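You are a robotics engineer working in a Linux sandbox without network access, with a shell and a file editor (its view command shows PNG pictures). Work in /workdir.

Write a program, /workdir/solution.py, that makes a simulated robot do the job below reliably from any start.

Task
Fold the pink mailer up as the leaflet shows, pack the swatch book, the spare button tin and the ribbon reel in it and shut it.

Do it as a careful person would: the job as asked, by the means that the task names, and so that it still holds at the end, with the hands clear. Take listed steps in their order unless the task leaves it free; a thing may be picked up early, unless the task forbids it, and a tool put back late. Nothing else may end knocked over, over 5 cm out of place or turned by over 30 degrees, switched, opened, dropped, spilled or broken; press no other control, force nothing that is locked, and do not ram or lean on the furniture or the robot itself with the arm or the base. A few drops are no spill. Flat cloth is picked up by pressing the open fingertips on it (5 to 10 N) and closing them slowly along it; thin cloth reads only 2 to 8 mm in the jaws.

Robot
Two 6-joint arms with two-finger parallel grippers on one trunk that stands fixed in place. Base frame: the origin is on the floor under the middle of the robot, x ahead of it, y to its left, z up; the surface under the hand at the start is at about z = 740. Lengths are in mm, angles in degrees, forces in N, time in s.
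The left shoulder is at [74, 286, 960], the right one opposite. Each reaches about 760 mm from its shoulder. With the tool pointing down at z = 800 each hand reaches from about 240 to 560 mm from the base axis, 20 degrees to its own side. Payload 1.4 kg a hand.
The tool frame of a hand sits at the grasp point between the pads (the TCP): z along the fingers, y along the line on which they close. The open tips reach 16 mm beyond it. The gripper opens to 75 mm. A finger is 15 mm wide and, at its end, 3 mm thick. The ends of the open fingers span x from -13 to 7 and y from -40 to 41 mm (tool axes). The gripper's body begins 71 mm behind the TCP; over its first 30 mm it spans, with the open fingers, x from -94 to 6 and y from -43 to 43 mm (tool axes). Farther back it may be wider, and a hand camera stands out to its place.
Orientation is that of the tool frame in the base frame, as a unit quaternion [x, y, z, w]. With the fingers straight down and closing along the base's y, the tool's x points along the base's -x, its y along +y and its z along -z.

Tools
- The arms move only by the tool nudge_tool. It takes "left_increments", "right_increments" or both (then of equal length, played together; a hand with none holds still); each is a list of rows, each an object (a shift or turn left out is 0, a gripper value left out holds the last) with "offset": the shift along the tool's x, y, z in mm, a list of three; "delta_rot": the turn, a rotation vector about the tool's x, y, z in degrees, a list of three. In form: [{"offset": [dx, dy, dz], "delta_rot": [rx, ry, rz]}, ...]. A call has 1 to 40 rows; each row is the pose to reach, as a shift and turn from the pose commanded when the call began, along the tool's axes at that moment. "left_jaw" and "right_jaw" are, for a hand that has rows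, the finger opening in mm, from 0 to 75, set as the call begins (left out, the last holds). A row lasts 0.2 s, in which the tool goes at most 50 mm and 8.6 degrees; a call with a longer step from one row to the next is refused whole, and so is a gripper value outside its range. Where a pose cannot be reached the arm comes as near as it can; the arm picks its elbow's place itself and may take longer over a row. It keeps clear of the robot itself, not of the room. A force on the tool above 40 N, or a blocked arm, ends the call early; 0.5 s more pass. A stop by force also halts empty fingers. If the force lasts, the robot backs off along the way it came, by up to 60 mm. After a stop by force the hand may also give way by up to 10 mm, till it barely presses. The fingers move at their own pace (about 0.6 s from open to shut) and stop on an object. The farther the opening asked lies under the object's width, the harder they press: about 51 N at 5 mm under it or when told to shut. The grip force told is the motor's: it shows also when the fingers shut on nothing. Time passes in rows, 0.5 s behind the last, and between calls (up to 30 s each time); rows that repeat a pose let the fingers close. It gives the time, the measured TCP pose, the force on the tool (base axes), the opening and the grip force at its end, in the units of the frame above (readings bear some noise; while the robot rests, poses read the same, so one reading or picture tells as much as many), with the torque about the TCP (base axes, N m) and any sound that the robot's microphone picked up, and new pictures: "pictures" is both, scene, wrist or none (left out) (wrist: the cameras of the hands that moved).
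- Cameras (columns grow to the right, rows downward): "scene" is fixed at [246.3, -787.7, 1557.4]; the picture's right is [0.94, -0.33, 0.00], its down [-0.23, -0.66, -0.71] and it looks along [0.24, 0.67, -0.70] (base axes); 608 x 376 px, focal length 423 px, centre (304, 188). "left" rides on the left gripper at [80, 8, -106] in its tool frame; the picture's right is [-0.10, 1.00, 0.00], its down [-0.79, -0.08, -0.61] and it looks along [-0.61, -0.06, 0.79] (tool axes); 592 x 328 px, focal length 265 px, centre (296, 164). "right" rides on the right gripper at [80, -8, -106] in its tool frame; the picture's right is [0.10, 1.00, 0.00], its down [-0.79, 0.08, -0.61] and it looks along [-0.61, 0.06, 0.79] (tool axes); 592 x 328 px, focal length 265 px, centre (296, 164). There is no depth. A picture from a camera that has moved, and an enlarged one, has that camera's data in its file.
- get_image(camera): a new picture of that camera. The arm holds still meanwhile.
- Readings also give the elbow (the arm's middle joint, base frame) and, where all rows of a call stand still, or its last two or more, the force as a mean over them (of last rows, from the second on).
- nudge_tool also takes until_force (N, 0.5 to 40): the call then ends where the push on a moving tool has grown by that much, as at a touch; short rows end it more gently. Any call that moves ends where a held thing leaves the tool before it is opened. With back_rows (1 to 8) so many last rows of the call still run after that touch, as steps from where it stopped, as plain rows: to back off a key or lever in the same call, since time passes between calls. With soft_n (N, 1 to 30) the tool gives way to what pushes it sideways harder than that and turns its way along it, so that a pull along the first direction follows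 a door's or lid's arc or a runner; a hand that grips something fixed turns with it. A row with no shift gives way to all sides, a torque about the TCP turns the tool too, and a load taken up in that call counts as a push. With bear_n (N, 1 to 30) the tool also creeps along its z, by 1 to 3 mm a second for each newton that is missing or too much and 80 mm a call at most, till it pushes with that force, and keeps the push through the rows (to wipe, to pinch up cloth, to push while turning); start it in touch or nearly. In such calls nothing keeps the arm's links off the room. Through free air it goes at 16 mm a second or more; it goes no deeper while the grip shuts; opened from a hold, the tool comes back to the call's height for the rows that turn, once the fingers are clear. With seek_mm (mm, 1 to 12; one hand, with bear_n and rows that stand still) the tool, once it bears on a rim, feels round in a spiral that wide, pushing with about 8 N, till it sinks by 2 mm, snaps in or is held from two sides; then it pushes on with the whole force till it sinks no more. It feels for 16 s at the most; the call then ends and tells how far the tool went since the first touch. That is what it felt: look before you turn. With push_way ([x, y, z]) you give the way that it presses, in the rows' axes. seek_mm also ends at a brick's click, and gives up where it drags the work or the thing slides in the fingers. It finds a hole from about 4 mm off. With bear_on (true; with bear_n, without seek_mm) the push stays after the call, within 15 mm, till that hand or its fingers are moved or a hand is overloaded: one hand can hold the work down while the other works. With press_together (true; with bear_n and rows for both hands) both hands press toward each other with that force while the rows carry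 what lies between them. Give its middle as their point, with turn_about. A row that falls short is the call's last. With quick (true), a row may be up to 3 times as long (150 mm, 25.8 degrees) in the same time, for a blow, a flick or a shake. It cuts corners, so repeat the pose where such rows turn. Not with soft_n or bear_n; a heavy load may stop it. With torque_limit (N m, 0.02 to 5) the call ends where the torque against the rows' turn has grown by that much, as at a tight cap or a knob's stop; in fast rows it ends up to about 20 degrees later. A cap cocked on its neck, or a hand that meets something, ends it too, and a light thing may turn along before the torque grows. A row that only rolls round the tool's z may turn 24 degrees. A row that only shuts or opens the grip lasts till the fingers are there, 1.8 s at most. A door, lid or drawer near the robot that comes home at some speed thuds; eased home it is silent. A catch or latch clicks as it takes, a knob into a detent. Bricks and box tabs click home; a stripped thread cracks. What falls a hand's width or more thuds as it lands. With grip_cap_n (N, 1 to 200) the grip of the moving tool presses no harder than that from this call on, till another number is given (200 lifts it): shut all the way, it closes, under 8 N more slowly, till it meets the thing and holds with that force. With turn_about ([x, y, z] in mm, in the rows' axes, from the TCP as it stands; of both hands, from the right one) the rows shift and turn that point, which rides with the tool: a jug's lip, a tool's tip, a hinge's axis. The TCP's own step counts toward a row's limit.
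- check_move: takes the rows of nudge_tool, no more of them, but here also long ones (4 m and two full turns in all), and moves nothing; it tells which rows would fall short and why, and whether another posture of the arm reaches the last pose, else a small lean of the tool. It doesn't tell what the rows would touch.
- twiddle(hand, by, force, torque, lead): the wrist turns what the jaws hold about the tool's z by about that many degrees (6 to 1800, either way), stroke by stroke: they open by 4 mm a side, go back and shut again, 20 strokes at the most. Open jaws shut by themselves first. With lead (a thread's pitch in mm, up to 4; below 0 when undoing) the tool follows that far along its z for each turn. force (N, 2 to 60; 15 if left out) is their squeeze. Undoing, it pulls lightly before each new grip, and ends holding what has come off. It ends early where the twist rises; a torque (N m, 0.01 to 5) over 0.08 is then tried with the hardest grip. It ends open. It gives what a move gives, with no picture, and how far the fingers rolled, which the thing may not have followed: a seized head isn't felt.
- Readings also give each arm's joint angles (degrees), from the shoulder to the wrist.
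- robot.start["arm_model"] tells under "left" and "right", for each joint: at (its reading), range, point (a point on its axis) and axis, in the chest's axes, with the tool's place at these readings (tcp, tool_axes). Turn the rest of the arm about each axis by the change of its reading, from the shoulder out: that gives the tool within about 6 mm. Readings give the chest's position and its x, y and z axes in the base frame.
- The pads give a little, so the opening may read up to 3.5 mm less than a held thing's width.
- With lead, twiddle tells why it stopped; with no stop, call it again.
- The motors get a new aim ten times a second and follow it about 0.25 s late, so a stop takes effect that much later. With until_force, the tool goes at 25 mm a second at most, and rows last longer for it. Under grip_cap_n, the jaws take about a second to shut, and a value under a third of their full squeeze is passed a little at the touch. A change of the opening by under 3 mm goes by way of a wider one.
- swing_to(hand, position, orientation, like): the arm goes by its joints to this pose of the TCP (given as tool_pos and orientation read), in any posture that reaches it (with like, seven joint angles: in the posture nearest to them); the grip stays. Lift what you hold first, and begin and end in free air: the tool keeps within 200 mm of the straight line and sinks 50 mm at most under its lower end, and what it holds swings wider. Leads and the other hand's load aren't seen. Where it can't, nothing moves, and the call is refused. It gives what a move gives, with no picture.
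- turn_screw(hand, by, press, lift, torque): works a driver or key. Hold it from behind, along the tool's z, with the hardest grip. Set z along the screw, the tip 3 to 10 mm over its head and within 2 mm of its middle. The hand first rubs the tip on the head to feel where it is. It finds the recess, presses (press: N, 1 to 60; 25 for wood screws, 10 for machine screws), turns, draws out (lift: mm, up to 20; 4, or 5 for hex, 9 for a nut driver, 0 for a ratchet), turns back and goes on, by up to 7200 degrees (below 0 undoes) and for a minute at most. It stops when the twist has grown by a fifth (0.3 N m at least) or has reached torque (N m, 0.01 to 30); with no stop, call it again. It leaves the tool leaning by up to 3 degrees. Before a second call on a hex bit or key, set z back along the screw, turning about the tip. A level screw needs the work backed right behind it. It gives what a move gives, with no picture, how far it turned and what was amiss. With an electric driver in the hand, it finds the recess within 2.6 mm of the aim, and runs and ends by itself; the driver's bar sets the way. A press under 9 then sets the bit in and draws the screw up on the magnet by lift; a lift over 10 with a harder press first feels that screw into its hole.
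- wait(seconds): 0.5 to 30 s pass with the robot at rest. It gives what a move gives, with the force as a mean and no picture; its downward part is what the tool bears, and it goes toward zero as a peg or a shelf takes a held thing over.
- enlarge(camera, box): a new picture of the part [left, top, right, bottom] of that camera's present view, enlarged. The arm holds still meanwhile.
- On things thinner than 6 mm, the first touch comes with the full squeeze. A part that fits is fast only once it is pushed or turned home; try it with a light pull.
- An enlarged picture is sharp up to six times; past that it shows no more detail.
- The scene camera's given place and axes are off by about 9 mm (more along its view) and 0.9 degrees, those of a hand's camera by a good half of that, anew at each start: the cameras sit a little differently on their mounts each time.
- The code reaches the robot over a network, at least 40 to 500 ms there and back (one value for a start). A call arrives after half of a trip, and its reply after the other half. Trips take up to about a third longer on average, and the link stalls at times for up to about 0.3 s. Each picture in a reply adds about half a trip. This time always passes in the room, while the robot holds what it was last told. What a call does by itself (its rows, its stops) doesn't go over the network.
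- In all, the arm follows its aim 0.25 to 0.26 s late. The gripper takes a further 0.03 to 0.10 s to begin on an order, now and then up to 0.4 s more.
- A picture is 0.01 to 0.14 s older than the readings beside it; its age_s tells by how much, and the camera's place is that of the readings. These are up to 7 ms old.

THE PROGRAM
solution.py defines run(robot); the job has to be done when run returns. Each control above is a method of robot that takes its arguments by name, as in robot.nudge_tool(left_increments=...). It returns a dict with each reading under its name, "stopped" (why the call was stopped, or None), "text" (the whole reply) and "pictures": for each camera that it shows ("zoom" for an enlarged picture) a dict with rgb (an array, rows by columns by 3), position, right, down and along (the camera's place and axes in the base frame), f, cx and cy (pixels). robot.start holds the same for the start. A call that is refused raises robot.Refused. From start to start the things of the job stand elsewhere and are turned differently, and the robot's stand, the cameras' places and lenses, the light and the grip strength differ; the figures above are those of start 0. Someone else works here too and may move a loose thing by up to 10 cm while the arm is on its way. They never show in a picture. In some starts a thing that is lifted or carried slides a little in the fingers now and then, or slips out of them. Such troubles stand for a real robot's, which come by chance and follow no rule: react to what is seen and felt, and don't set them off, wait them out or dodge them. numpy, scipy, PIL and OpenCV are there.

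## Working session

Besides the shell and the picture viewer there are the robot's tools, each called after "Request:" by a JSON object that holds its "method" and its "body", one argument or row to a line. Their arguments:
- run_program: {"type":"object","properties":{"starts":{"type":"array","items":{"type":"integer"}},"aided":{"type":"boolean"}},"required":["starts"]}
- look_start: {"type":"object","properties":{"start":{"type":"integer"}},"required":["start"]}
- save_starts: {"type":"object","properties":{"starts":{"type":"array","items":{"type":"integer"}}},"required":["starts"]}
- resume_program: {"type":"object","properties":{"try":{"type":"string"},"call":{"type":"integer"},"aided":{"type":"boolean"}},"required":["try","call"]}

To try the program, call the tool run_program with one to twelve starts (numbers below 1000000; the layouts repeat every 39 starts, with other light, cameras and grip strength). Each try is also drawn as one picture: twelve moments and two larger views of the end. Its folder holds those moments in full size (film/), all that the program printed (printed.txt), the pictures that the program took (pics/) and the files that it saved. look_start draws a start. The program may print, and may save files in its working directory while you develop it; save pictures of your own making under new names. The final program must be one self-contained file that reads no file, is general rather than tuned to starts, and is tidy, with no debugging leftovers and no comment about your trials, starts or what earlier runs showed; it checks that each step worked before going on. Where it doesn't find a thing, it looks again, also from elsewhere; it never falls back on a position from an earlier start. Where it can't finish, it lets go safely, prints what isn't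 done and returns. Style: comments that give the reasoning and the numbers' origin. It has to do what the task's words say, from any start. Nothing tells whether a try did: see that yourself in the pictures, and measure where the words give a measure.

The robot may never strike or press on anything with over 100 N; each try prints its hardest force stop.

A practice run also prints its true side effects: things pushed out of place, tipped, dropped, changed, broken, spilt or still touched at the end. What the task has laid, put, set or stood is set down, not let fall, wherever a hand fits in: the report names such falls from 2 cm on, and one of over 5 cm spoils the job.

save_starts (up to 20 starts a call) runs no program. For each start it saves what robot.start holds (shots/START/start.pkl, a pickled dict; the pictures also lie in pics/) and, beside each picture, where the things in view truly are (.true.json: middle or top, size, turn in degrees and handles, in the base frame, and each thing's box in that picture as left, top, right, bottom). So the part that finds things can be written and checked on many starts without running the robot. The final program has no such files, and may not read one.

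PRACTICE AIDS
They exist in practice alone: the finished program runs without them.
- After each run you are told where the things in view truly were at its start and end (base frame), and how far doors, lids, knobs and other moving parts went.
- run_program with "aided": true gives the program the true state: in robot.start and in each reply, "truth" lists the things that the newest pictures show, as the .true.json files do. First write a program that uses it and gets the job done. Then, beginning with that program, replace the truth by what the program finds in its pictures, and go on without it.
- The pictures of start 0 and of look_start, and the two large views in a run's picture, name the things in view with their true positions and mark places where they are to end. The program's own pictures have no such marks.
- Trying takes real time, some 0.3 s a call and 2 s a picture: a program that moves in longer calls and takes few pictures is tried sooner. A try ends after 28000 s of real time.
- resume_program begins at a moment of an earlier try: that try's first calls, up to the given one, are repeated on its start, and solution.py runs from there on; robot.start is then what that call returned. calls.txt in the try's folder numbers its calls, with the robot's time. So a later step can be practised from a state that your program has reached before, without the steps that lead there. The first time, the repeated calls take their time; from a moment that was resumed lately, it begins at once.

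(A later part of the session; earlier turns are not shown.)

```bash
cd /workdir; cat src/a_geom.py src/b_arm.py src/c_motion.py
```

```text
import contextlib
import copy
import math
import re

import cv2
import numpy as np
from scipy.spatial.transform import Rotation

# ---------------------------------------------------------------- geometry helpers

EX, EY, EZ = np.eye(3)


def rot(vector):
    """Rotation matrix of a rotation vector in degrees."""
    return cv2.Rodrigues(np.radians(np.asarray(vector, float)))[0]


def rotvec(matrix):
    return np.degrees(Rotation.from_matrix(matrix[:3, :3]).as_rotvec())


def pose(matrix=None, origin=(0, 0, 0)):
    out = np.eye(4)
    if matrix is not None:
        out[:3, :3] = matrix
    out[:3, 3] = origin
    return out


def inverse(frame):
    return pose(frame[:3, :3].T, -frame[:3, :3].T @ frame[:3, 3])


def apply(frame, points):
    return np.asarray(points, float) @ frame[:3, :3].T + frame[:3, 3]


def shifted(frame, shift):
    return pose(frame[:3, :3], frame[:3, 3] + shift)


def turn_about(point, vector):
    matrix = rot(vector)
    return pose(matrix, point - matrix @ point)


def unit(vector):
    vector = np.asarray(vector, float)
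    return vector / np.linalg.norm(vector, axis=-1, keepdims=True)


def wrap(angle):
    return (angle + 180) % 360 - 180


def sind(angle):
    return math.sin(math.radians(angle))


def cosd(angle):
    return math.cos(math.radians(angle))


def between(first, second, share):
    step = rotvec(first[:3, :3].T @ second[:3, :3])
    return pose(first[:3, :3] @ rot(share * step), first[:3, 3] + share * (second[:3, 3] - first[:3, 3]))


def distance(first, second):
    """How far two poses lie apart: (mm, degrees)."""
    return (np.linalg.norm(first[:3, 3] - second[:3, 3]),
            np.linalg.norm(rotvec(first[:3, :3].T @ second[:3, :3])))


class Trouble(Exception):
    """A step did not work."""


class Stopped(Trouble):
    """The robot ended a move because the hand met something."""


# ---------------------------------------------------------------- arm model

# Link lengths and joint ranges are those of robot.start["arm_model"].
SIDES = {"left": 1, "right": -1}
JOINT_RANGE = np.array([[-148, 173], [-88, 118], [22, 175], [-88, 88], [2, 178], [-118, 118.]])
UPPER_ARM, FOREARM, FOREARM_RISE, WRIST, HAND, HAND_OFFSET = 264, 245, 60, 74, 166.3, 44
TOOL_AT_ZERO = np.array([[0, 0, 1.], [0, 1, 0], [-1, 0, 0]])
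DOWN = np.diag([-1., 1, -1])
TIP = 16                                    # the fingertips reach this far beyond the TCP
# Degrees by which friction keeps each joint behind its aim, and the joints' stiffness in N mm a degree.
FRICTION_LAG = np.array([0.25, 0.6, 0.55, 0.35, 0.42, 0.42])
STIFFNESS = np.radians([80e3, 80e3, 80e3, 10e3, 10e3, 10e3])
# One sigma of what is unknown of an arm: joint zeros (deg), camera mount (deg, mm), sag (deg a N m),
# play under gravity (deg), link lengths (mm), stand (deg, mm), play behind the last motion (deg).
ARM_SIGMA = np.r_[0.7, 0.8, 1.2, 4, 2, 4, [0.5] * 3, [3.5] * 3, 0.07, 0.2, 0.5, 0.8, 0.06, 0.1, 0.15, 0.15,
                  [2] * 3, 0.4, 0.6, 0.2, 12, 6, 3, [0.06] * 6]
PLAY = np.array([0.15, 0.05, 0.02, 0.05, 0.1, 0.1])
# The stand that carries the arms, with the margin that the robot keeps from it (found with check_move).
STAND_X, STAND_Z = 160, 860
OWN_ARM = 80                                # the camera stays this far from the middle of its own shoulder and upper arm
WALL = 540                                  # until the table's ends have been seen, the hands stay this near its middle
# Balls (tool x, y, z, radius) that cover the camera, the gripper's body and the wrist.
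HAND_BALLS = np.array([[87, 0, -115, 24], [-75, 30, -80, 20], [-75, -30, -80, 20], [-15, 30, -80, 20],
                       [-15, -30, -80, 20], [-44, 0, -115, 38], [-44, 0, -166, 48]])


def chain(side, q, stretch=(0, 0, 0)):
    """Tool pose, and a point on and the direction of each joint's axis."""
    foot = np.array([60, 300. * side, 960])
    turned = rot([0, 0, -side * q[0]])
    shoulder = foot + 20 * turned[:, 0]
    across = turned[:, 1]
    elbow = shoulder + turned @ rot([0, q[1], 0]) @ [0, 0, UPPER_ARM + stretch[0]]
    wrist = elbow + turned @ rot([0, q[1] + q[2] - 90, 0]) @ [FOREARM + stretch[1], 0, FOREARM_RISE]
    pitched = turned @ rot([0, q[1] + q[2] + q[3] - 90, 0])
    knuckle = wrist + (WRIST + stretch[2]) * pitched[:, 0]
    hand = pitched @ rot([0, 0, side * (q[4] - 90)]) @ rot([-side * q[5], 0, 0])
    tool = pose(hand @ TOOL_AT_ZERO, knuckle + hand @ [HAND, 0, -HAND_OFFSET])
    return (tool, np.array([foot, shoulder, elbow, wrist, knuckle, knuckle]),
            np.array([-side * EZ, across, across, across, side * pitched[:, 2], -side * hand[:, 0]]))


def joints_for(side, tool):
    """Joint angles for a tool pose (elbow up), and the room left to the nearest limit (below 0: out of reach)."""
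    knuckle = tool[:3, 3] - HAND * tool[:3, 2] - HAND_OFFSET * tool[:3, 0] - [60, 300 * side, 960]
    azimuth = math.atan2(knuckle[1], knuckle[0])
    hand = rot([0, 0, -math.degrees(azimuth)]) @ tool[:3, :3] @ TOOL_AT_ZERO.T
    yaw = math.asin(max(-1, min(1, hand[1, 0])))
    pitch = (math.atan2(-hand[2, 0], hand[0, 0]) + math.pi / 2) % (2 * math.pi) - math.pi / 2
    roll = math.atan2(-hand[1, 2], hand[1, 1])
    out = math.hypot(knuckle[0], knuckle[1]) - 20 - WRIST * math.cos(pitch)
    up = knuckle[2] + WRIST * math.sin(pitch)
    reach, lower = math.hypot(out, up), math.hypot(FOREARM, FOREARM_RISE)
    bend = math.acos(max(-1, min(1, (reach ** 2 - UPPER_ARM ** 2 - lower ** 2) / (2 * UPPER_ARM * lower))))
    shoulder = math.atan2(out, up) - math.atan2(lower * math.sin(bend), UPPER_ARM + lower * math.cos(bend))
    elbow = bend + math.atan2(FOREARM_RISE, FOREARM)
    q = np.degrees([-side * azimuth, shoulder, elbow, pitch - shoulder - elbow + math.pi / 2,
                    math.pi / 2 + side * yaw, -side * roll])
    room = min((q - JOINT_RANGE[:, 0]).min(), (JOINT_RANGE[:, 1] - q).min())
    return q, room - max(0, reach - UPPER_ARM - lower)


def gravity_torque(side, q):
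    """Rough torque of the links' weight on each joint in N m; only its course with the posture matters."""
    tool, at, axes = chain(side, q)
    centres = np.array([(at[1] + at[2]) / 2, (at[2] + at[3]) / 2, (at[3] + at[4]) / 2,
                        at[4] + 20 * tool[:3, 2], at[4] + 80 * tool[:3, 2]])
    weights = 9.81e-3 * np.array([1.5, 1.0, 0.45, 0.4, 0.7])
    levers = np.array([weights[j - 1:] @ (centres[j - 1:] - at[j]) for j in range(1, 5)])
    return axes[1:5, 1] * levers[:, 0] - axes[1:5, 0] * levers[:, 1]


def true_pose(side, q, errors, way=0, load=None):
    """Where the tool really is at the motor angles q, if the arm has these errors (see ARM_SIGMA)."""
    load = gravity_torque(side, q) if load is None else load
    real = q + errors[:6] + (errors[29:35] - PLAY) * way
    real[1:5] += errors[12:16] * load + errors[16:20] * np.tanh(load / 0.15)
    stand = shifted(turn_about(np.array([60, 300. * side, 960]), errors[23:26]), errors[26:29])
    return stand @ chain(side, real, errors[20:23])[0]


def camera_mount(side, errors):
    """The hand camera (x right, y down, z along) in the tool frame: the stated mount plus its error."""
    along = unit([-0.609, -0.060 * side, 0.791])
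    right = unit([-0.098 * side, 0.995, 0])
    stated = pose(np.c_[right, np.cross(along, right), along], [79.6, 7.8 * side, -106])
    return stated @ pose(rot(errors[6:9]), errors[9:12])


def hand_pose(tip, yaw=0, lean=(0, 0), finger=(0, 0)):
    """Tool pose that has the point `finger` (tool x, y) of the fingers' end at `tip`.

    At yaw 0 the camera is on the -x side; lean is the way (x, y) and the angle by which the wrist leans over.
    """
    axes = rot([-lean[1], lean[0], 0]) @ rot([0, 0, yaw]) @ DOWN
    return pose(axes, np.asarray(tip, float) - axes @ [finger[0], finger[1], TIP])


class Arm:
    """One arm: what it was told, what it reads, and the errors that turn readings into true poses."""

    def __init__(self, name, reading):
        self.name, self.side, self.end = name, SIDES[name], name[0].upper()
        self.errors = np.zeros(len(ARM_SIGMA))
        self.read(reading)
        self.aim = self.q.copy()            # the joint angles of the commanded pose
        self.goal = self.q.copy()           # the same without the lead that makes up for friction
        self.way = np.zeros(6)              # the way each joint went last
        self.push = np.zeros(3)             # the force with which the fingertips are meant to push
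        self.jaw = self.opening
        self.wall = WALL                    # how far to its own side the furniture begins
        self.anchor, self.weight = None, 0  # the pose in which it holds the mailer down, and the force

    def read(self, reading):
        stated = pose(Rotation.from_quat(reading[self.name + "_orientation"]).as_matrix(),
                      reading[self.name + "_tool_pos"])
        self.q = joints_for(self.side, stated)[0]
        self.opening = reading[self.name + "_opening"]
        self.joints = list(reading[self.name + "_joint angles"])

    def pose_at(self, q):
        return true_pose(self.side, q, self.errors)

    @property
    def pose(self):
        return true_pose(self.side, self.q, self.errors, self.way)

    @property
    def tip(self):
        return apply(self.pose, [0, 0, TIP])

    @property
    def target(self):
        return self.pose_at(self.goal - self.give(self.goal - self.give(self.goal, self.push), self.push))

    def solve(self, tool):
        """Motor angles that truly bring the tool to this pose, and their room."""
        stated = tool
        for _ in range(3):
            stated = stated @ inverse(self.pose_at(joints_for(self.side, stated)[0])) @ tool
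        return joints_for(self.side, stated)

    def room(self, tool, push=(0, 0, 0)):
        """How much room a pose leaves: degrees to the joints' ends, or half the mm to the robot and the furniture."""
        q, room = self.solve(tool)
        q = q + self.give(q, push)
        stated, at, axes = chain(self.side, q)
        room = min(room, (q - JOINT_RANGE[:, 0]).min(), (JOINT_RANGE[:, 1] - q).min())
        # Two more balls cover the wrist's motors, one of which stands out by 90 mm.
        motors, radii = [at[3], at[4] + 60 * self.side * axes[4]], np.r_[HAND_BALLS[:, 3], 45, 42]
        for frame in (tool, stated):
            x, y, z = np.r_[apply(frame, HAND_BALLS[:, :3]), motors].T
            gaps = np.minimum(np.hypot(np.maximum(x - STAND_X, 0), np.maximum(z - STAND_Z, 0)), self.wall - self.side * y)
            room = min(room, (gaps - radii).min() / 2)
        own = np.linspace([at[0] - 80 * EZ, at[1]], [at[0], at[2]], 6).reshape(-1, 3)
        return min(room, (np.linalg.norm(own - apply(stated, HAND_BALLS[0, :3]), axis=1).min() - OWN_ARM) / 2)

    def give(self, q, force):
        """By how many degrees the soft joints give when the fingertips push with this force."""
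        tool, at, axes = chain(self.side, q)
        return np.cross(axes, apply(tool, [0, 0, TIP]) - at) @ force / STIFFNESS

    def softness(self, q):
        """The matrix that turns a force on the fingertips into the mm by which they give."""
        tool, at, axes = chain(self.side, q)
        levers = np.cross(axes, apply(tool, [0, 0, TIP]) - at)
        return np.radians(levers.T / STIFFNESS) @ levers

    def force(self):
        """The force with which the fingertips push, from how far the joints stand off their aim."""
        tool, at, axes = chain(self.side, self.q)
        levers = np.radians(np.cross(axes, apply(tool, [0, 0, TIP]) - at))
        scale = np.radians(1) * STIFFNESS
        return np.linalg.lstsq(levers / (scale * FRICTION_LAG)[:, None], (self.goal - self.q) / FRICTION_LAG,
                               rcond=None)[0]


# ---------------------------------------------------------------- moving

class Robot:
    """Both arms, moved along paths of true poses."""

    def __init__(self, robot):
        self.robot = robot
        self.arms = {name: Arm(name, robot.start) for name in SIDES}
        self.left, self.right = self.arms["left"], self.arms["right"]
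        self.sounds = []
        self.locked = set()                 # the ends (R, L) whose walls are locked
        self.box, self.angles = None, {}    # the mailer's frame and its hinges' angles, as far as they are known

    def other(self, arm):
        return self.left if arm is self.right else self.right

    def call(self, tool, **arguments):
        reply = getattr(self.robot, tool)(**arguments)
        if "left_tool_pos" in reply:
            for arm in self.arms.values():
                arm.read(reply)
        self.sounds += [str(value) for key, value in reply.items() if key == "heard"]
        return reply

    def line(self, arm, stations, step=25, turn=6, push=(0, 0, 0)):
        """Joint angles for rows along straight lines through these poses, while the push grows to `push`.

        A station is a pose, or a pose with a push of its own.
        """
        rows, last = [], arm.target
        for station in stations:
            goal, force = station if isinstance(station, tuple) else (station, push)
            force = np.asarray(force, float)
            far, angle = distance(last, goal)
            q = arm.solve(goal)[0]
            far += distance(chain(arm.side, q + arm.give(q, force - arm.push))[0], chain(arm.side, q)[0])[0]
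            count = max(1, math.ceil(max(far / step, angle / turn) - 1e-3))
            for share in np.arange(1, count + 1) / count:
                q, room = arm.solve(between(last, goal, share))
                if room < 1:
                    raise Trouble(f"the {arm.name} hand cannot reach {np.round(goal[:3, 3])}")
                rows.append(q + arm.give(q, arm.push + share * (force - arm.push)))
            last, arm.push = goal, force
        return rows

    def lead(self, rows):
        """For each arm rows of (goal, aim, way): the aim is ahead of the goal by each joint's friction lag."""
        led, parts = {}, 1
        for arm, path in rows.items():
            states = [(arm.goal, arm.aim, arm.way)]
            for q in path:
                way = np.clip(states[-1][2] + (q - states[-1][0]) / 0.15, -1, 1)
                states.append((q, q + FRICTION_LAG * way, way))
            tools = [chain(arm.side, aim)[0] for _, aim, _ in states]
            # A row may go 50 mm and 8.6 degrees; longer ones are split.
            parts = np.maximum(parts, np.ceil((np.array(list(map(distance, tools, tools[1:]))) / [47, 8.2]).max(1)))
            led[arm] = np.array(states)
        return {arm: [row for k, count in enumerate(parts) for row in np.linspace(*states[k:k + 2], int(count) + 1)[1:]]
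                for arm, states in led.items()}

    def play(self, rows, jaws=None, rest=0, **options):
        """Send rows of joint angles, {arm: rows}."""
        jaws = jaws or {}
        rows = {**{arm: [arm.goal] for arm in jaws}, **rows}
        count = max(map(len, rows.values())) + rest
        rows = self.lead({arm: path + path[-1:] * (count - len(path)) for arm, path in rows.items()})
        moving, resumed = list(rows), 0
        while any(rows.values()):
            arguments = dict(options)
            for arm, path in rows.items():
                back, steps = inverse(chain(arm.side, arm.aim)[0]), []
                for arm.goal, arm.aim, arm.way in path[:40]:
                    step = back @ chain(arm.side, arm.aim)[0]
                    steps.append({"offset": step[:3, 3].tolist(), "delta_rot": rotvec(step).tolist()})
                arguments[arm.name + "_increments"] = steps
                if arm in jaws:
                    arm.jaw = arguments[arm.name + "_jaw"] = float(jaws[arm])
            reply = self.call("nudge_tool", **arguments)
            stop = reply["stopped"] or next((key for key in reply if "out of reach" in key), None)
            if not stop:
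                rows = {arm: path[40:] for arm, path in rows.items()}
                continue
            row = re.search(r"row (\d+)", stop)
            done = int(row.group(1)) - 1 if row else 0
            rows = {arm: [goal for goal, _, _ in rows[arm][min(done, len(rows[arm]) - 1):]] if arm in rows
                    else [arm.goal] for arm in self.arms.values()}
            for arm in rows:
                self.take_stock(arm)
            resumed += 1
            # Card that snaps away from the fingers reads as a lost hold, and it may jolt the hand that stands still.
            # Neither is a reason to give up the move: the caller checks what came of it.
            harmless = "held thing left" in stop or any(f"({arm.name} hand)" in stop for arm in rows if arm not in moving)
            if not harmless or resumed > 4:
                for arm in rows:
                    arm.push = np.zeros(3)
                raise Stopped("a move ended early: " + stop)
            count = max(map(len, rows.values()))
            rows = self.lead({arm: list(np.linspace(arm.q, path[0], 5)[1:]) + path + path[-1:] * (count - len(path))
                              for arm, path in rows.items()})

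    def take_stock(self, arm):
        """A stop changes the commanded poses of both arms by an unknown amount. An absolute order makes it known."""
        arm.aim, arm.goal, arm.way = arm.q.copy(), arm.q.copy(), np.zeros(6)
        tool = chain(arm.side, arm.aim)[0]
        with contextlib.suppress(self.robot.Refused):
            self.call("swing_to", hand=arm.name, position=tool[:3, 3].tolist(), like=arm.joints,
                      orientation=Rotation.from_matrix(tool[:3, :3]).as_quat().tolist())

    def move(self, arm, *stations, step=25, turn=6, jaw=None, rest=0, push=(0, 0, 0), **options):
        self.play({arm: self.line(arm, stations, step, turn, push)}, None if jaw is None else {arm: jaw}, rest, **options)

    def grip(self, arm, jaw, **options):
        self.play({}, {arm: jaw}, rest=3, **options)

    def swing(self, arm, goal, jaw=None, rest=0):
        """Go to a pose by the shortest way of the joints."""
        q, room = arm.solve(goal)
        if room < 1:
            raise Trouble(f"the {arm.name} hand cannot reach {np.round(goal[:3, 3])}")
        far = distance(arm.target, goal)
        count = int(max(np.abs(q - arm.goal).max() / 4.5, far[0] / 30, far[1] / 6)) + 1
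        self.play({arm: [arm.goal + (q - arm.goal) * (k + 1) / count for k in range(count)]},
                  None if jaw is None else {arm: jaw}, rest)

    def press_on(self, arm, goal, limit, slack=1.5, tries=3):
        """Push harder, up to `limit` N, until the soft arm has really brought the fingertips to this pose."""
        for _ in range(tries):
            short = apply(goal, [0, 0, TIP]) - arm.tip
            if np.linalg.norm(short) < slack:
                return True
            push = arm.push + np.linalg.solve(arm.softness(arm.q), short)
            self.move(arm, goal, step=5, push=push * min(1, limit / np.linalg.norm(push)))
        return np.linalg.norm(apply(goal, [0, 0, TIP]) - arm.tip) < slack

    def rise(self, arm, height):
        """Straight up, or as near to that as the arm reaches, till the fingertips are this high over the table."""
        target = arm.target
        up = max(0, TABLE + height - apply(target, [0, 0, TIP])[2])
        home = unit(([60, 300 * arm.side, 0] - target[:3, 3]) * [1, 1, 0])
        goals = [shifted(target, up * (EZ + slope * home)) for slope in (0, 0.2, 0.5, 1)]
        self.move(arm, next((goal for goal in goals if arm.room(goal) > 2), goals[-1]))

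    def back_off(self, arm):
        """After a stop: let go of any card, and draw the fingers out along their own line."""
        if 1 < arm.opening < 15:
            self.grip(arm, arm.opening + 15)
        goals = [arm.target @ pose(origin=(0, 0, -far)) for far in (70, 45, 20)]
        self.move(arm, next((goal for goal in goals if arm.room(goal) > 2), goals[-1]))

    def park(self, arm):
        self.swing(arm, hand_pose([330, 400 * arm.side, 930], -35 * arm.side))
```

```bash
cd /workdir; cat src/d_blank.py src/e1_vision.py
```

```text
# ---------------------------------------------------------------- the mailer

# The mailer's frame: origin in the middle of the floor's card, x to the right wall, y to the lid, z up.
# All measures are those of the die-cut blank, in mm.
TABLE = 740
CARD = 2.8
HALF_X, HALF_Y, HEIGHT = 93.2, 56.5, 73


class Panel:
    def __init__(self, parent, pivot, axis, outline):
        self.parent = parent
        self.pivot, self.axis = np.array([*pivot, 0.]), np.array([*axis, 0.])
        self.outline = np.array(outline, float)     # counter-clockwise, as it lies in the flat blank


def make_panels():
    def mirrored(half):
        return half + [(-x, y) for x, y in half[::-1]]

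    panels = {
        "floor": Panel(None, (0, 0), (0, 0), mirrored([(93.2, -56.5), (93.2, 56.5)])),
        "front": Panel("floor", (0, -56.5), (-1, 0),
                       mirrored([(0.1, -118.3), (7.8, -121.5), (11, -129.3), (90.7, -129.3), (90.7, -56.5)])),
        "back": Panel("floor", (0, 56.5), (1, 0), mirrored([(90.6, 56.5), (90.6, 129.6)])),
        "lid": Panel("back", (0, 129.6), (1, 0), mirrored([(83, 129.6), (83, 239.2)])),
        "tuck": Panel("lid", (0, 239.2), (1, 0), mirrored(
            [(77.7, 239.2), (77.7, 283.5), (76, 291.8), (71.3, 299), (64.2, 303.9), (55.8, 305.6)])),
    }
    ear = [(90, 59.8), (138.9, 59.8), (142.9, 63.8), (142.9, 111.5), (117.5, 125.7), (90, 127.4)]
    for end, sign in (("R", 1), ("L", -1)):
        for name, parent, outline in (
                ("back ear", "back", ear),
                ("front ear", "front", [(x, -y) for x, y in ear[::-1]]),
                ("outer", "floor", [(93.2, -56.3), (98.2, -57.9), (166.4, -57.9), (166.4, 57.9), (98.2, 57.9),
                                    (93.2, 56.3)]),
                ("top", "outer " + end, [(166.4, -53.9), (173.2, -53.9), (173.2, 53.9), (166.4, 53.9)]),
                ("inner", "top " + end, [(173.2, -53.9), (245, -50.6), (245, 50.6), (173.2, 53.9)]),
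                ("wing", "lid", [(82, 132.2), (92.3, 133.6), (103.4, 137.6), (115.9, 145.4), (132.5, 161.1),
                                 (146.4, 178.5), (146.4, 210), (82, 232.8)])):
            panels[f"{name} {end}"] = Panel(parent, (sign * outline[0][0], 0), (0, -sign),
                                            [(sign * x, y) for x, y in outline][::sign])
    return panels


PANELS = make_panels()
HINGES = [name for name in PANELS if name != "floor"]


def panel_frames(angles):
    """For each panel the map from its place in the flat blank to its place when folded by these angles."""
    frames = {"floor": np.eye(4)}
    for name in HINGES:
        panel = PANELS[name]
        frames[name] = frames[panel.parent] @ turn_about(panel.pivot, panel.axis * angles.get(name, 0))
    return frames


def box_pose(x, y, yaw):
    return pose(rot([0, 0, yaw]), [x, y, TABLE + CARD / 2])


# ---------------------------------------------------------------- pictures

CELL = 4                                    # mm of the table in one cell of a view from above
GRID = np.stack(np.meshgrid(np.arange(100., 900, CELL), np.arange(-660., 720, CELL), TABLE, indexing="ij"), -1)[:, :, 0]


def pinkness(rgb):
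    """About 0.11 on the card and 0 on wood or anything grey, in warm light as in cold."""
    return (rgb[..., 0] + rgb[..., 2] - 2 * rgb[..., 1]) / (rgb.sum(-1) + 30)


def blueness(rgb):
    """About -0.14 on the wood and 0 on the card, also where the red channel is burnt out."""
    return (rgb[..., 2] - rgb[..., 1]) / (rgb[..., 2] + rgb[..., 1] + 20)


class View:
    """A picture, and the camera's pose by the present knowledge of the arm's errors."""

    def __init__(self, picture, arm=None):
        self.rgb = picture["rgb"].astype(np.float32)
        self.focal, self.centre = picture["f"], np.array([picture["cx"], picture["cy"]]) - 0.5
        self.camera = pose(np.c_[picture["right"], picture["down"], picture["along"]], picture["position"])
        self.arm, self.classes = arm, None
        self.open = np.ones(self.rgb.shape[:2], np.float32)         # 1 where the own hand is not in the way
        if arm:
            self.q, self.way = arm.q.copy(), arm.way.copy()
            self.update()
            self.mask_hand(arm.opening / 2)

    def update(self):
        self.hand = true_pose(self.arm.side, self.q, self.arm.errors, self.way)
        self.camera = self.hand @ camera_mount(self.arm.side, self.arm.errors)

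    def mask_hand(self, half):
        """Each finger is a wedge that is 24 mm thick and 86 mm wide where it meets the gripper's body."""
        hulls = [[(x, sign * (half + y), z) for z, back, thick in ((TIP + 4, -9, 7), (-68, -84, 30))
                  for x in (back, 10) for y in (-4, thick)] for sign in (1, -1)]
        hulls.append([(x, y, z) for x in (-94, 8) for y in (-50, 50) for z in (-62, -95)])
        for hull in hulls:
            corners = self.project(apply(self.hand, hull))
            cv2.fillConvexPoly(self.open, cv2.convexHull(np.round(corners).astype(np.int32)), 0)

    def project(self, points):
        local = apply(inverse(self.camera), points)
        return np.where(local[..., 2:] > 1, local[..., :2] / np.maximum(local[..., 2:], 1) * self.focal + self.centre, -99)

    def sample(self, image, points):
        """An image's values at a table of points in the room; 0 outside the picture."""
        return cv2.remap(image, self.project(points).astype(np.float32), None, cv2.INTER_LINEAR)

    def evidence(self):
        """For each pixel 1 on card, -1 on wood and 0 on anything else."""
        rgb = cv2.blur(self.rgb, (3, 3))
        pink, blue, lit = pinkness(rgb), blueness(rgb), rgb[..., 1] > 45
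        card = lit & (pink < 0.24) & ((pink > 0.06) | (pink > 0.02) & (blue > -0.04) & (rgb[..., 1] > 190))
        wood = lit & (pink < 0.045) & (blue < -0.07)
        return self.open * (card.astype(np.float32) - wood)


# ---------------------------------------------------------------- finding the mailer in pictures

def draw_blank(scale, size, yaw=0):
    """The flat blank with each panel's number (from 1), at `scale` mm a cell, its origin in the middle."""
    image = np.zeros((2 * size + 1, 2 * size + 1), np.uint8)
    for number, panel in enumerate(PANELS.values(), 1):
        corners = panel.outline @ rot([0, 0, yaw])[:2, :2].T / scale + size
        cv2.fillPoly(image, [np.round(corners[:, ::-1] * 16).astype(np.int32)], number, shift=4)
    return image


PANEL_MAP = draw_blank(0.5, 640)


def panel_at(points):
    cells = np.clip(np.round(points[..., :2] * 2) + 640, 0, 1280).astype(int)
    return PANEL_MAP[cells[..., 0], cells[..., 1]]


def make_rim(step=4):
    """Points on all panels' outlines: panel number, place, outward direction, and the panel beyond (0: none)."""
    rim = []
    for number, panel in enumerate(PANELS.values(), 1):
        for start, end in zip(panel.outline, np.roll(panel.outline, -1, axis=0)):
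            count = int(np.linalg.norm(end - start) / step)
            way = unit(end - start)
            rim += [(number, *(start + (end - start) * (k + 0.5) / count), 0, way[1], -way[0], 0) for k in range(count)]
    rim = np.array(rim)
    return rim[:, 0].astype(int), rim[:, 1:4], rim[:, 4:], panel_at(rim[:, 1:4] + rim[:, 4:]).astype(int)


RIM_PANEL, RIM, RIM_OUT, RIM_NEXT = make_rim()
RIM_CUT = RIM_NEXT == 0
OUTLINE = RIM[RIM_CUT & (panel_at(RIM + 7 * RIM_OUT) == 0)]


def carried_by(hinge):
    """Which points of the rim turn with this hinge."""
    def hangs_on(name):
        return name is not None and (name == hinge or hangs_on(PANELS[name].parent))

    return np.array([False] + [hangs_on(name) for name in PANELS])[RIM_PANEL]


CARRIED = {name: carried_by(name) for name in HINGES}


def match_blank(views, yaws=range(-180, 180, 5)):
    """Where the flat blank fits best into these views of the table, and the share of it that they bear out."""
    seen = np.array([view.sample(view.evidence(), GRID) for view in views])
    size, best = 90, (-1, None)
    evidence = np.pad(seen.sum(0) / np.maximum(np.abs(seen).sum(0), 1), size)
    for yaw in yaws:
        card = (draw_blank(CELL, size, yaw) > 0).astype(np.float32)
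        pattern = 2 * card - cv2.dilate(card, np.ones((21, 21)))            # card inside, 40 mm of table round it
        _, score, _, (column, row) = cv2.minMaxLoc(cv2.matchTemplate(evidence, pattern, cv2.TM_CCORR))
        if score / np.abs(pattern).sum() > best[0]:
            best = score / np.abs(pattern).sum(), box_pose(*GRID[row, column, :2], yaw)
    return best[1], best[0]


def card_depth(frames, eye, points):
    """How far along each line from the eye (0) through a point (1) the first card lies; inf if there is none."""
    depth = np.full(points.shape[:-1], np.inf)
    for number, frame in enumerate(frames, 1):
        start = (eye - frame[:3, 3]) @ frame[:3, :3]
        rays = (points - eye) @ frame[:3, :3]
        share = -start[2] / np.where(rays[..., 2] == 0, 1e-9, rays[..., 2])
        hit = (share > 0) & (share < depth) & (panel_at(start + share[..., None] * rays) == number)
        depth[hit] = share[hit]
    return depth


def placed_panels(box, angles):
    return np.array([box @ frame for frame in panel_frames(angles).values()])


def rim_seen(view, frames, index=slice(None)):
    """Points of the rim on the faces that look to the camera: place, outward direction as seen, mm a pixel, and the
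    step from the card's middle to that face."""
    eye, own = view.camera[:3, 3], frames[RIM_PANEL[index] - 1]
    points = np.einsum("nij,nj->ni", own[:, :3, :3], RIM[index]) + own[:, :3, 3]
    outward, normal = np.einsum("nij,nj->ni", own[:, :3, :3], RIM_OUT[index]), own[:, :3, 2]
    face = normal * np.sign(((eye - points) * normal).sum(1))[:, None] * CARD / 2
    points += face
    across = unit(np.cross(np.cross(normal, outward), points - eye))
    across *= np.sign((across * outward).sum(1))[:, None]
    return points, across, np.linalg.norm(points - eye, axis=1)[:, None] / view.focal, (face, outward)


def trace_edges(view, pink, frames, reach):
    """Look for the pink faces' edges within `reach` pixels of where the model has them.

    Gives the numbers of the rim's points that should show, their places, the direction of the search (scaled
    to pixels a mm), by how many pixels the edge lies farther out, and whether there was one.
    """
    eye = view.camera[:3, 3]
    points, across, pixel, (face, outward) = rim_seen(view, frames)
    cut_width = -2 * (face * across).sum(1) / pixel[:, 0]
    before, inside, outside, lower = card_depth(
        frames, eye, np.array([points, points - 3 * pixel * across, points + 5 * pixel * across,
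                               points - 2 * face + 0.5 * outward]))
    # An edge shows against the room, or against more card if the grey corrugation of the cut lies between.
    shows = (before > 0.99) & (inside < np.inf) & ((outside == np.inf) | RIM_CUT & (cut_width > 1.5) & (lower > 1))
    shows &= view.sample(view.open, points[:, None] + (pixel * across)[:, None] * [[-4], [4]]).min(1) > 0.99
    index = np.flatnonzero(shows)
    if not len(index):
        return index, points[index], across[index], np.zeros(0), np.zeros(0, bool)
    steps = np.arange(-reach - 5, reach + 5.1, 0.5)
    line = points[index, None] + (pixel * across)[index, None] * steps[:, None]
    values, light = view.sample(pink, line), view.sample(view.rgb[..., 1] * view.open, line)
    fall = values[:, 8:-12] - values[:, 12:-8]
    # What is dark right behind an edge is a hand in front of the card; what is dark before it is not card.
    lit = (light[:, 20:] > 0.35 * light[:, 6:-14]) & (light[:, 6:-14] > 40) & (values[:, 5:-15] > 0.035)
    rating = fall * lit * (1 - 0.3 * np.abs(steps[10:-10]) / reach)
    best, rows = 1 + rating[:, 1:-1].argmax(1), np.arange(len(index))
    early, peak, late = (fall[rows, best + k] for k in (-1, 0, 1))
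    offset = steps[10 + best] + np.clip((late - early) / np.maximum(2 * peak - early - late, 1e-6) / 4, -0.25, 0.25)
    return index, points[index], (across / pixel)[index], offset, rating[rows, best] > 0.025


class Fit:
    """The mailer's place, some of its hinges and the cameras' poses, drawn onto the edges in the pictures.

    `loose` is how well the place (mm, deg), the cameras (deg, mm) and each hinge (deg) are known before.
    """

    def __init__(self, views, box, angles, loose, reaches):
        hinges = [name for name in loose if name in HINGES]
        sigma = np.r_[np.repeat(loose["box"], (2, 1)), [loose[name] for name in hinges],
                      np.tile(np.repeat(loose["camera"], 3), len(views))]
        first = 3 + len(hinges)
        pinks, stated = [pinkness(view.rgb) for view in views], [view.camera for view in views]
        x = np.zeros(len(sigma))
        self.box, self.angles = box, dict(angles)
        for reach in reaches:
            frames = placed_panels(self.box, self.angles)
            named = dict(zip(PANELS, frames))
            blocks, traced = [], []
            for k, (view, pink) in enumerate(zip(views, pinks)):
                index, points, across, offset, found = trace_edges(view, pink, frames, reach)

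                def turning(centre):
                    return np.radians(np.cross(points - centre, across))

                block = np.zeros((len(index), len(sigma)))
                block[:, :3] = np.c_[across[:, :2], turning(self.box[:3, 3])[:, 2]]
                for column, name in enumerate(hinges, 3):
                    frame, panel = named[name], PANELS[name]
                    block[:, column] = turning(apply(frame, panel.pivot)) @ frame[:3, :3] @ panel.axis * CARRIED[name][index]
                block[:, first + 6 * k:first + 6 * k + 6] = -np.c_[turning(view.camera[:3, 3]), across]
                blocks.append(block)
                traced.append((index, offset, found))
            slopes = np.concatenate(blocks) * sigma
            index, offset, found = map(np.concatenate, zip(*traced))
            step = np.zeros(len(sigma))
            for width in (reach / 2, reach / 4, reach / 6):
                # Neighbouring points share their errors, so each counts as if it were off by 1.5 pixels.
                weight = found / (1 + ((offset - slopes @ step) / max(width, 0.7)) ** 2) / 1.5 ** 2
                information = slopes.T @ (slopes * weight[:, None]) + np.eye(len(sigma))
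                step = np.linalg.solve(information, slopes.T @ (weight * offset) - x / sigma)
            x += step * sigma
            self.box = pose(rot([0, 0, x[2]]) @ box[:3, :3], box[:3, 3] + [x[0], x[1], 0])
            self.angles.update({name: angles.get(name, 0) + turn for name, turn in zip(hinges, x[3:])})
            for view, camera, change in zip(views, stated, x[first:].reshape(-1, 6)):
                view.camera = pose(rot(change[:3]) @ camera[:3, :3], camera[:3, 3] + change[3:])
        self.cameras = [view.camera for view in views]
        for view, camera in zip(views, stated):
            view.camera = camera
        self.covariance = np.linalg.inv(information) * np.outer(sigma, sigma)
        self.doubt = dict(zip(["x", "y", "yaw"] + hinges, np.sqrt(np.diag(self.covariance))))
        self.index, self.met = index, found & (np.abs(offset - slopes @ step) < 1.2)
        self.share = self.met.sum() / max(len(index), 1)
```

```bash
cd /workdir; cat src/e2_calibrate.py src/e3_things.py src/e4_look.py
```

```text
# ---------------------------------------------------------------- learning the arms' errors

FINGER_ENDS = np.array([[5.4, -38.8, 15.6], [5.4, 38.8, 15.6]])     # the open fingers' corners that the camera sees
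NEAR = 500                                  # until the table has been seen, the hands stay this near to the robot
UNMODELLED = np.diag(np.repeat([0.08, 0.4], 3) ** 2)                # of a camera's pose, in deg and mm


def find_finger_end(view, guess):
    """The upper end of the dark finger near this pixel, if it stands against something light."""
    column, row = np.round(guess).astype(int) - 22
    light = cv2.resize(view.rgb[row:row + 48, column:column + 44].mean(-1), None, fx=6, fy=6,
                       interpolation=cv2.INTER_CUBIC)
    if np.percentile(light[:36], 5) < 85:
        return None
    dark = light < (np.median(light[:60]) + np.percentile(light, 4)) / 2
    labels = cv2.connectedComponents(dark.astype(np.uint8))[1]
    if not labels[-1].any():
        return None
    finger = labels == np.bincount(labels[-1][labels[-1] > 0]).argmax()
    top = finger.any(1).argmax()
    end = np.flatnonzero(finger[min(top + 9, len(finger) - 1)])
    if top < 10 or len(end) > 60:
        return None
    return np.array([column + (end.mean() + 0.5) / 6, row + top / 6]) - 0.5


def least_squares(misfit, sigma, rounds=6):
    """Gauss-Newton on unknowns that lie round 0 with these sigmas. `misfit` gives rows; a row far off counts less."""
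    x = np.zeros(len(sigma))
    for turn in range(rounds):
        rows = misfit(x)
        slopes = np.array([(misfit(x + step) - rows).ravel() * 1e3 for step in np.diag(sigma * 1e-3)]).T
        weight = np.repeat(1 / (1 + (rows ** 2).mean(1) / (4 + 1e4 * 0.05 ** turn)), rows.shape[1])
        x -= sigma * np.linalg.solve(slopes.T @ (slopes * weight[:, None]) + np.eye(len(x)),
                                     slopes.T @ (weight * rows.ravel()) + x / sigma)
    return x


class Looker(Robot):
    def picture(self, arm):
        return View(self.call("get_image", camera=arm.name)["pictures"][arm.name], arm)

    def way_is_free(self, arm, tool):
        """Whether a swing to this pose stays near the robot and clear of it, and well above the table."""
        q, room = arm.solve(tool)
        if room < 8:
            return False
        for share in np.linspace(1, 0.1, 10):
            hand = arm.pose_at(arm.goal + share * (q - arm.goal))
            balls = apply(hand, np.r_[HAND_BALLS[:, :3], [[0, -40, TIP], [0, 40, TIP]]])
            radii = np.r_[HAND_BALLS[:, 3], 0, 0]
            if (arm.room(hand) < 4 or (balls[:, 2] - radii).min() < TABLE + 50
                    or (balls[:, 0] + radii - (balls[:, 2] - TABLE) / 4).max() > NEAR):
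                return False
        return True

    def survey(self, arm):
        """Pictures that together cover the hand's own side of the table. The hand ends parked."""
        for x, y, z, yaw, lean in ((370, 370, 960, -60, (0, 8)), (370, 220, 960, -70, (0, 0)), (340, 230, 950, 35, (-15, 0)),
                                   (370, 400, 940, -5, (-20, 0)), (290, 440, 940, 0, (0, 0)), (330, 400, 930, -35, (0, 0))):
            hand = hand_pose([x, y * arm.side, z], yaw * arm.side, (lean[0], lean[1] * arm.side))
            self.swing(arm, hand, jaw=75, rest=2)
            yield self.picture(arm)

    def tour(self, arm, count):
        """Pictures of the flat blank from postures like those of the work: low, and leaning to the hand's side."""
        chance, outline, views = np.random.default_rng(0), apply(self.box, OUTLINE), []
        for attempt in range(20000):
            lean = chance.normal((-8, 14 * arm.side), 22)
            tool = hand_pose(chance.uniform((250, -90, 800), (500, 250, 910)) * [1, arm.side, 1],
                             arm.side * chance.uniform(-120, 60), lean)
            local = apply(inverse(tool @ camera_mount(arm.side, arm.errors)), outline)
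            across, down = local[:, :2].T / np.maximum(local[:, 2], 1)
            # The picture reaches to 1.1 and 0.6 of the focal length; the fingers cover much of its lower half.
            shown = (np.abs(across) < 1.05) & (down > -0.56) & (down < np.where(np.abs(across) < 0.27, 0.4, 0.03))
            if np.linalg.norm(lean) < 55 and shown.mean() > 0.45 - attempt / 1e5 and self.way_is_free(arm, tool):
                self.swing(arm, tool, rest=2)
                views.append(self.picture(arm))
                if len(views) == count:
                    break
        self.rise(arm, 150)
        self.park(arm)
        return views

    def sight_blank(self, view):
        """The camera's pose against the flat blank, or None if the picture shows too little of it."""
        box, _ = match_blank([view], rotvec(self.box)[2] + np.arange(-12, 13, 4))
        fit = Fit([view], box, {}, {"box": (1e-3, 1e-3), "camera": (4, 25)}, (24, 16, 10, 6, 4, 3, 3))
        if fit.met.sum() < 120 or fit.share < 0.75:
            return None
        scale = np.linalg.cholesky(np.linalg.inv(fit.covariance[3:, 3:] + UNMODELLED)).T
        return view, gravity_torque(view.arm.side, view.q), fit, scale

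    def adjust(self, sightings):
        """Fit both arms' errors and the blank's place to the sightings, and the cameras' mounts to the fingers."""
        count, rough, ends, known = len(ARM_SIGMA), self.box, {}, {}
        for arm in self.arms.values():
            views = [view for view, *_ in sightings if view.arm is arm]
            found = [[find_finger_end(view, end) for end in view.project(apply(view.hand, FINGER_ENDS))]
                     for view in views]
            found = [pair for pair in found if all(end is not None for end in pair)]
            if len(views) < 7 or not found:
                raise Trouble(f"the {arm.name} camera did not see enough of the mailer to learn the arm's errors")
            ends[arm] = (np.median(found, axis=0) - views[0].centre) / views[0].focal, views[0].focal

        def unpack(x):
            box = shifted(rough @ pose(rot([0, 0, x[-1]])), [x[-3], x[-2], 0])
            return box, {self.left: x[:count], self.right: x[count:2 * count]}

        def rows_of(arm, errors, box):
            mount, rows = camera_mount(arm.side, errors), []
            for view, load, fit, scale in sightings:
                if view.arm is arm:
                    camera = fit.box @ inverse(box) @ true_pose(arm.side, view.q, errors, view.way, load) @ mount
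                    seen = fit.cameras[0]
                    rows.append(scale @ np.r_[rotvec(seen[:3, :3] @ camera[:3, :3].T), seen[:3, 3] - camera[:3, 3]])
            local = apply(inverse(mount), FINGER_ENDS)
            # The fingers' ends are found to about 0.4 pixels.
            return rows + [np.r_[(local[:, :2] / local[:, 2:] - ends[arm][0]).ravel() * ends[arm][1] / 0.4, 0, 0]]

        def misfit(x):
            box, errors = unpack(x)
            keys = {arm: (arm, errors[arm].tobytes(), box.tobytes()) for arm in errors}
            for arm, key in keys.items():
                if key not in known:
                    known[key] = rows_of(arm, errors[arm], box)
            return np.concatenate([known[key] for key in keys.values()])

        x = least_squares(misfit, np.r_[ARM_SIGMA, ARM_SIGMA, 30, 30, 5])
        self.box, errors = unpack(x)
        for arm in errors:
            arm.errors = errors[arm]
        self.misfit = misfit(x)
        if np.median(np.abs(self.misfit)) > 2:
            raise Trouble("the arms' errors could not be learnt")

    def calibrate(self):
        """Find the blank, then use it as the target from which the arms' errors are learnt."""
        start = self.robot.start["pictures"]
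        views = [View(start[name], arm) for name, arm in self.arms.items()]
        for arm in self.arms.values():
            self.park(arm)
        for arm in self.arms.values():
            views += self.survey(arm)
        self.box, share = match_blank(views + [View(start["scene"])])
        if share < 0.5:
            self.box = box_pose(400, 0, -90)
            for arm in self.arms.values():
                views += self.tour(arm, 4)
            self.box, share = match_blank(views)
        if share < 0.5:
            raise Trouble("the mailer was not found")
        for arm in self.arms.values():
            views += self.tour(arm, 12)
        self.views = views
        self.adjust([sighting for sighting in map(self.sight_blank, views) if sighting])
        for view in views:
            view.update()
        return views


# ---------------------------------------------------------------- finding the table and the three things

THICKNESS = 16                              # of all three things


def lying(x, y, yaw=0):
    return pose(rot([0, 0, yaw]), [x, y, TABLE])


def ramp(value, low, high):
    return np.clip((value - low) / (high - low), 0, 1).astype(np.float32)


def disc(radius):
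    return cv2.getStructuringElement(cv2.MORPH_ELLIPSE, (2 * round(radius) + 1,) * 2)


def classify(view):
    """For each pixel how much it looks like wood, dark, red and pale, judged against the table's own colour."""
    if view.classes is None:
        zone = GRID[30:130, 45:285]
        wood = view.sample(view.evidence(), zone) < -0.9
        usual = np.median(view.sample(view.rgb, zone)[wood], axis=0) if wood.sum() > 50 else np.array([175, 140, 100])
        red, green, blue = np.log((view.rgb + 8) / (usual + 8)).transpose(2, 0, 1)
        # Against the wood, red - green and blue - green are 0.12 and 0.32 on the card, 0.6 and 0.4 on the reel,
        # -0.13 and 0.2 on the tin and on the book. Shadows leave both near 0.
        reddish, grey = ramp(red - green, 0.25, 0.42), ramp(blue - red, 0.1, 0.25)
        view.classes = {
            "wood": ramp(red - green, -0.07, -0.04) * ramp(np.abs(blue - green), 0.13, 0.08) * ramp(green, -0.9, -0.7),
            "dark": np.maximum(ramp(red, -1.1, -1.5), ramp(red, -0.4, -0.7) * grey) * (1 - reddish),
            "red": reddish,
            "pale": grey * ramp(green, -0.4, -0.15) * ramp(pinkness(view.rgb), 0.06, 0.03)}
    return view.classes


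def from_above(views, kind, grid):
    """For each point of a level grid the share of the views in which it looks like this."""
    total, count = 0, 1e-6
    for view in views:
        # A view from straight above counts most: it is the sharpest and has the least in the way.
        weight = (view.sample(view.open, grid) > 0.99) * unit(view.camera[:3, 3] - grid)[..., 2] ** 3
        total += weight * view.sample(classify(view)[kind], grid)
        count += weight
    return (total / count).astype(np.float32)


def free_table(views, box):
    """For each cell of GRID how many mm it lies inside the table's free part (outside: below 0).

    The flat blank and anything as small as the three things count as free.
    """
    table = (cv2.blur(from_above(views, "wood", GRID), (3, 3)) > 0.45).astype(np.uint8)
    table = cv2.morphologyEx(table, cv2.MORPH_OPEN, disc(1)) | (panel_at(apply(inverse(box), GRID)) > 0)
    table = cv2.morphologyEx(np.pad(table, 12), cv2.MORPH_CLOSE, disc(11))[12:-12, 12:-12]
    table = cv2.morphologyEx(table, cv2.MORPH_OPEN, disc(5))
    labels = cv2.connectedComponents(table, connectivity=4)[1]
    table = (labels == np.bincount(labels[table > 0]).argmax()).astype(np.uint8)
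    return CELL * (cv2.distanceTransform(table, cv2.DIST_L2, 5) - cv2.distanceTransform(1 - table, cv2.DIST_L2, 5))


def look_up(table, points):
    """A map on GRID at these points."""
    cells = np.clip(np.round((points[..., :2] - GRID[0, 0, :2]) / CELL), 0, np.array(table.shape) - 1).astype(int)
    return table[cells[..., 0], cells[..., 1]]


class Thing:
    def __init__(self, name, colour, length, width):
        self.name, self.colour, self.length, self.width = name, colour, length, width
        self.round = length == width
        self.place = None                   # its frame on the table, x along its length
        self.arm = None                     # the arm on whose side it lies

    def gap(self, points, place=None):
        """How far these points lie outside its outline, seen from above; inside it is below 0."""
        local = np.abs(apply(inverse(self.place if place is None else place), points)[..., :2])
        if self.round:
            return np.linalg.norm(local, axis=-1) - self.width / 2
        beyond = local - [self.length / 2, self.width / 2]
        return np.linalg.norm(np.maximum(beyond, 0), axis=-1) + np.minimum(beyond.max(-1), 0)

    def match(self, views, grid, allowed, yaws, rim):
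        """Its best place on this grid and a score up to 1: its colour inside the outline, none in a rim round it."""
        cell = grid[1, 0, 0] - grid[0, 0, 0]
        # Where both its top and its foot fall on its colour is where it stands; the tin's side mirrors the table.
        # Closing fills in the lettering.
        colour = np.min([cv2.morphologyEx(from_above(views, self.colour, grid + height * EZ), cv2.MORPH_CLOSE, disc(14 / cell))
                         for height in ((THICKNESS,) if self.colour == "pale" else (0, THICKNESS))], axis=0)
        size = int((math.hypot(self.length, self.width) / 2 + rim) / cell) + 1
        patch = np.stack(np.mgrid[-size:size + 1, -size:size + 1, :1], -1)[:, :, 0] * cell
        best = -2, None
        for yaw in (0,) if self.round else yaws:
            gap = self.gap(patch, lying(0, 0, yaw))
            inside = ramp(gap, cell / 2, -cell / 2)
            around = ramp(gap, rim + cell / 2, rim - cell / 2) - inside
            scores = np.where(allowed, cv2.filter2D(colour, -1, inside / inside.sum() - around / around.sum()), -1)
            _, score, _, (column, row) = cv2.minMaxLoc(scores)
            if score > best[0]:
                near = (scores > score - 0.02) & (np.linalg.norm(grid - grid[row, column], axis=-1) < 10)
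                best = score, lying(*grid[near].mean(0)[:2], yaw)
        return best[1], best[0]

    def search(self, views, table):
        return self.match(views, GRID, (table > 22) & (GRID[..., 0] < 700), range(0, 180, 10), 20)

    def refine(self, views, near, reach=25):
        span = np.arange(-reach - 65., reach + 66)
        grid = np.stack(np.meshgrid(span + near[0, 3], span + near[1, 3], near[2, 3], indexing="ij"), -1)[:, :, 0]
        return self.match(views, grid, np.linalg.norm(grid - near[:3, 3], axis=-1) < reach,
                          rotvec(near)[2] + np.arange(-16, 17, 2), 8)


def make_things():
    return [Thing("swatch book", "dark", 85, 52), Thing("ribbon reel", "red", 48, 48),
            Thing("spare button tin", "pale", 46, 46)]


# ---------------------------------------------------------------- looking at the mailer while it is folded

def rim_at(box, angles):
    frames = placed_panels(box, angles)[RIM_PANEL - 1]
    return np.einsum("nij,nj->ni", frames[:, :3, :3], RIM) + frames[:, :3, 3]


def scan_hinge(view, fit, angles, hinge, views):
    """The angle at which most of the outline of what the hinge carries falls on a step in light or colour."""
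    turns, scores, index = np.arange(-15, min(angles.get(hinge, 0) + 25, 110), 1.5), 0, CARRIED[hinge]
    normals = placed_panels(fit.box, angles)[:, :3, 2]
    index = np.flatnonzero(index & ((RIM_NEXT == 0) | ((normals[RIM_PANEL - 1] * normals[RIM_NEXT - 1]).sum(1) < 0.7)))
    for view, camera in zip(views, fit.cameras):
        view = copy.copy(view)
        view.camera, eye, rgb = camera, camera[:3, 3], cv2.GaussianBlur(view.rgb, (0, 0), 0.8)
        shades = np.dstack([np.log(rgb[..., 1] + 10) / 0.15, pinkness(rgb) / 0.05, rgb[..., 0] * view.open])
        score = []
        for turn in turns:
            frames = placed_panels(fit.box, {**angles, hinge: turn})
            points, across, pixel, _ = rim_seen(view, frames, index)
            line = view.sample(shades, points[:, None] + (pixel * across)[:, None] * np.arange(-4, 4.1)[:, None])
            shows = (card_depth(frames, eye, points) > 0.998) & (line[:, :2, 2].min(1) > 70)
            facing = np.abs((frames[RIM_PANEL[index] - 1, :3, 2] * unit(points - eye)).sum(1))
            shows = shows * np.minimum(facing / 0.35, 1)
            step = np.abs(line[:, 5:-1, :2] - line[:, 2:-4, :2]).max((1, 2))
            score.append((shows * (np.minimum(step, 1) * (line[:, 0, 1] > 0.8) - 0.55)).sum())
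        scores = scores + np.array(score)
    return turns[scores.argmax()]


class Watcher(Looker):
    def lookout(self, arm, target, far):
        """A pose on the hand's own side of the mailer from which the camera sees this point."""
        spot = np.array([320, arm.side * min(arm.side * self.box[1, 3] + far, arm.wall - 190), TABLE + 230])
        x, y, z = target - spot
        # The fingers hide much of what lies more than 33 degrees off their line; the picture begins at 6 degrees.
        lean = math.degrees(math.atan2(math.hypot(x, y), -z)) - 18
        hands = [hand_pose(spot, np.clip(math.degrees(math.atan2(y, x)), -most, most), -lean * unit([x, y]) - [back, 0])
                 for most in (64, 48, 32) for back in (0, 7, 14, 21)]
        return max(hands, key=lambda hand: min(arm.room(hand), 12))

    def look_at(self, arm, hinges, far):
        """A picture of the mailer and an enlarged one of these panels."""
        moving = np.any([CARRIED[name] for name in hinges] or [RIM_PANEL == 1], axis=0)
        target = (rim_at(self.box, self.angles)[moving].mean(0) + self.box[:3, 3] + 30 * EZ) / 2
        self.move(arm, self.lookout(arm, target, far), step=32, turn=7, jaw=75, rest=2)
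        view = self.picture(arm)
        size = np.array(view.rgb.shape[1::-1])
        corner = np.clip(view.project(target) - size / 4, 0, size / 2)
        reply = self.call("enlarge", camera=arm.name, box=np.r_[corner, corner + size / 2].astype(int).tolist())
        return view, View(reply["pictures"]["zoom"], arm)

    def slack(self, name):
        """By how many degrees a hinge may have strayed since it was last seen."""
        if name[-1] in self.locked and "wing" not in name:
            return 0.2
        return 8 if name in self.angles or "ear" in name else 2

    def read_mailer(self, views, hinges, box):
        """Fit the mailer's place, try the back wall and these hinges at all angles, and fit again."""
        loose = {"box": (8, 2.5), "camera": (0.15, 0.7), **{name: self.slack(name) for name in HINGES}}
        angles = dict(self.angles)
        for reaches in ((16, 10, 6, 4), (8, 5, 3)):
            fit = Fit(views, box, angles, loose, reaches)
            box = fit.box
            for name in ["back"] * ("back" not in hinges and not self.locked) + list(hinges):
                angles[name] = scan_hinge(views[0], fit, angles, name, views)
        return Fit(views, box, angles, {**loose, **{name: 2 for name in hinges}}, (4, 3, 3))

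    def look(self, arm, *hinges, far=220):
        """Learn anew where the mailer lies and how these hinges stand."""
        for farther in (0, -50, 50):
            views = self.look_at(arm, hinges, far + farther)
            fit = self.read_mailer(views, hinges, self.box)
            if fit.share < 0.55:            # it may have been pushed farther than the search for its edges reaches
                fit = max((self.read_mailer(views, hinges, self.box @ pose(rot([0, 0, yaw]), (x, y, 0)))
                           for x in (0, -30, 30) for y in (0, -30, 30) for yaw in (0, -12, 12)),
                          key=lambda fit: fit.met.sum() * fit.share)
            if fit.met.sum() > 200 and fit.share > 0.45:
                self.box = fit.box
                self.angles.update({name: fit.angles[name] for name in ("back", *hinges)})
                return fit
        raise Trouble("the mailer cannot be made out in the pictures")
```

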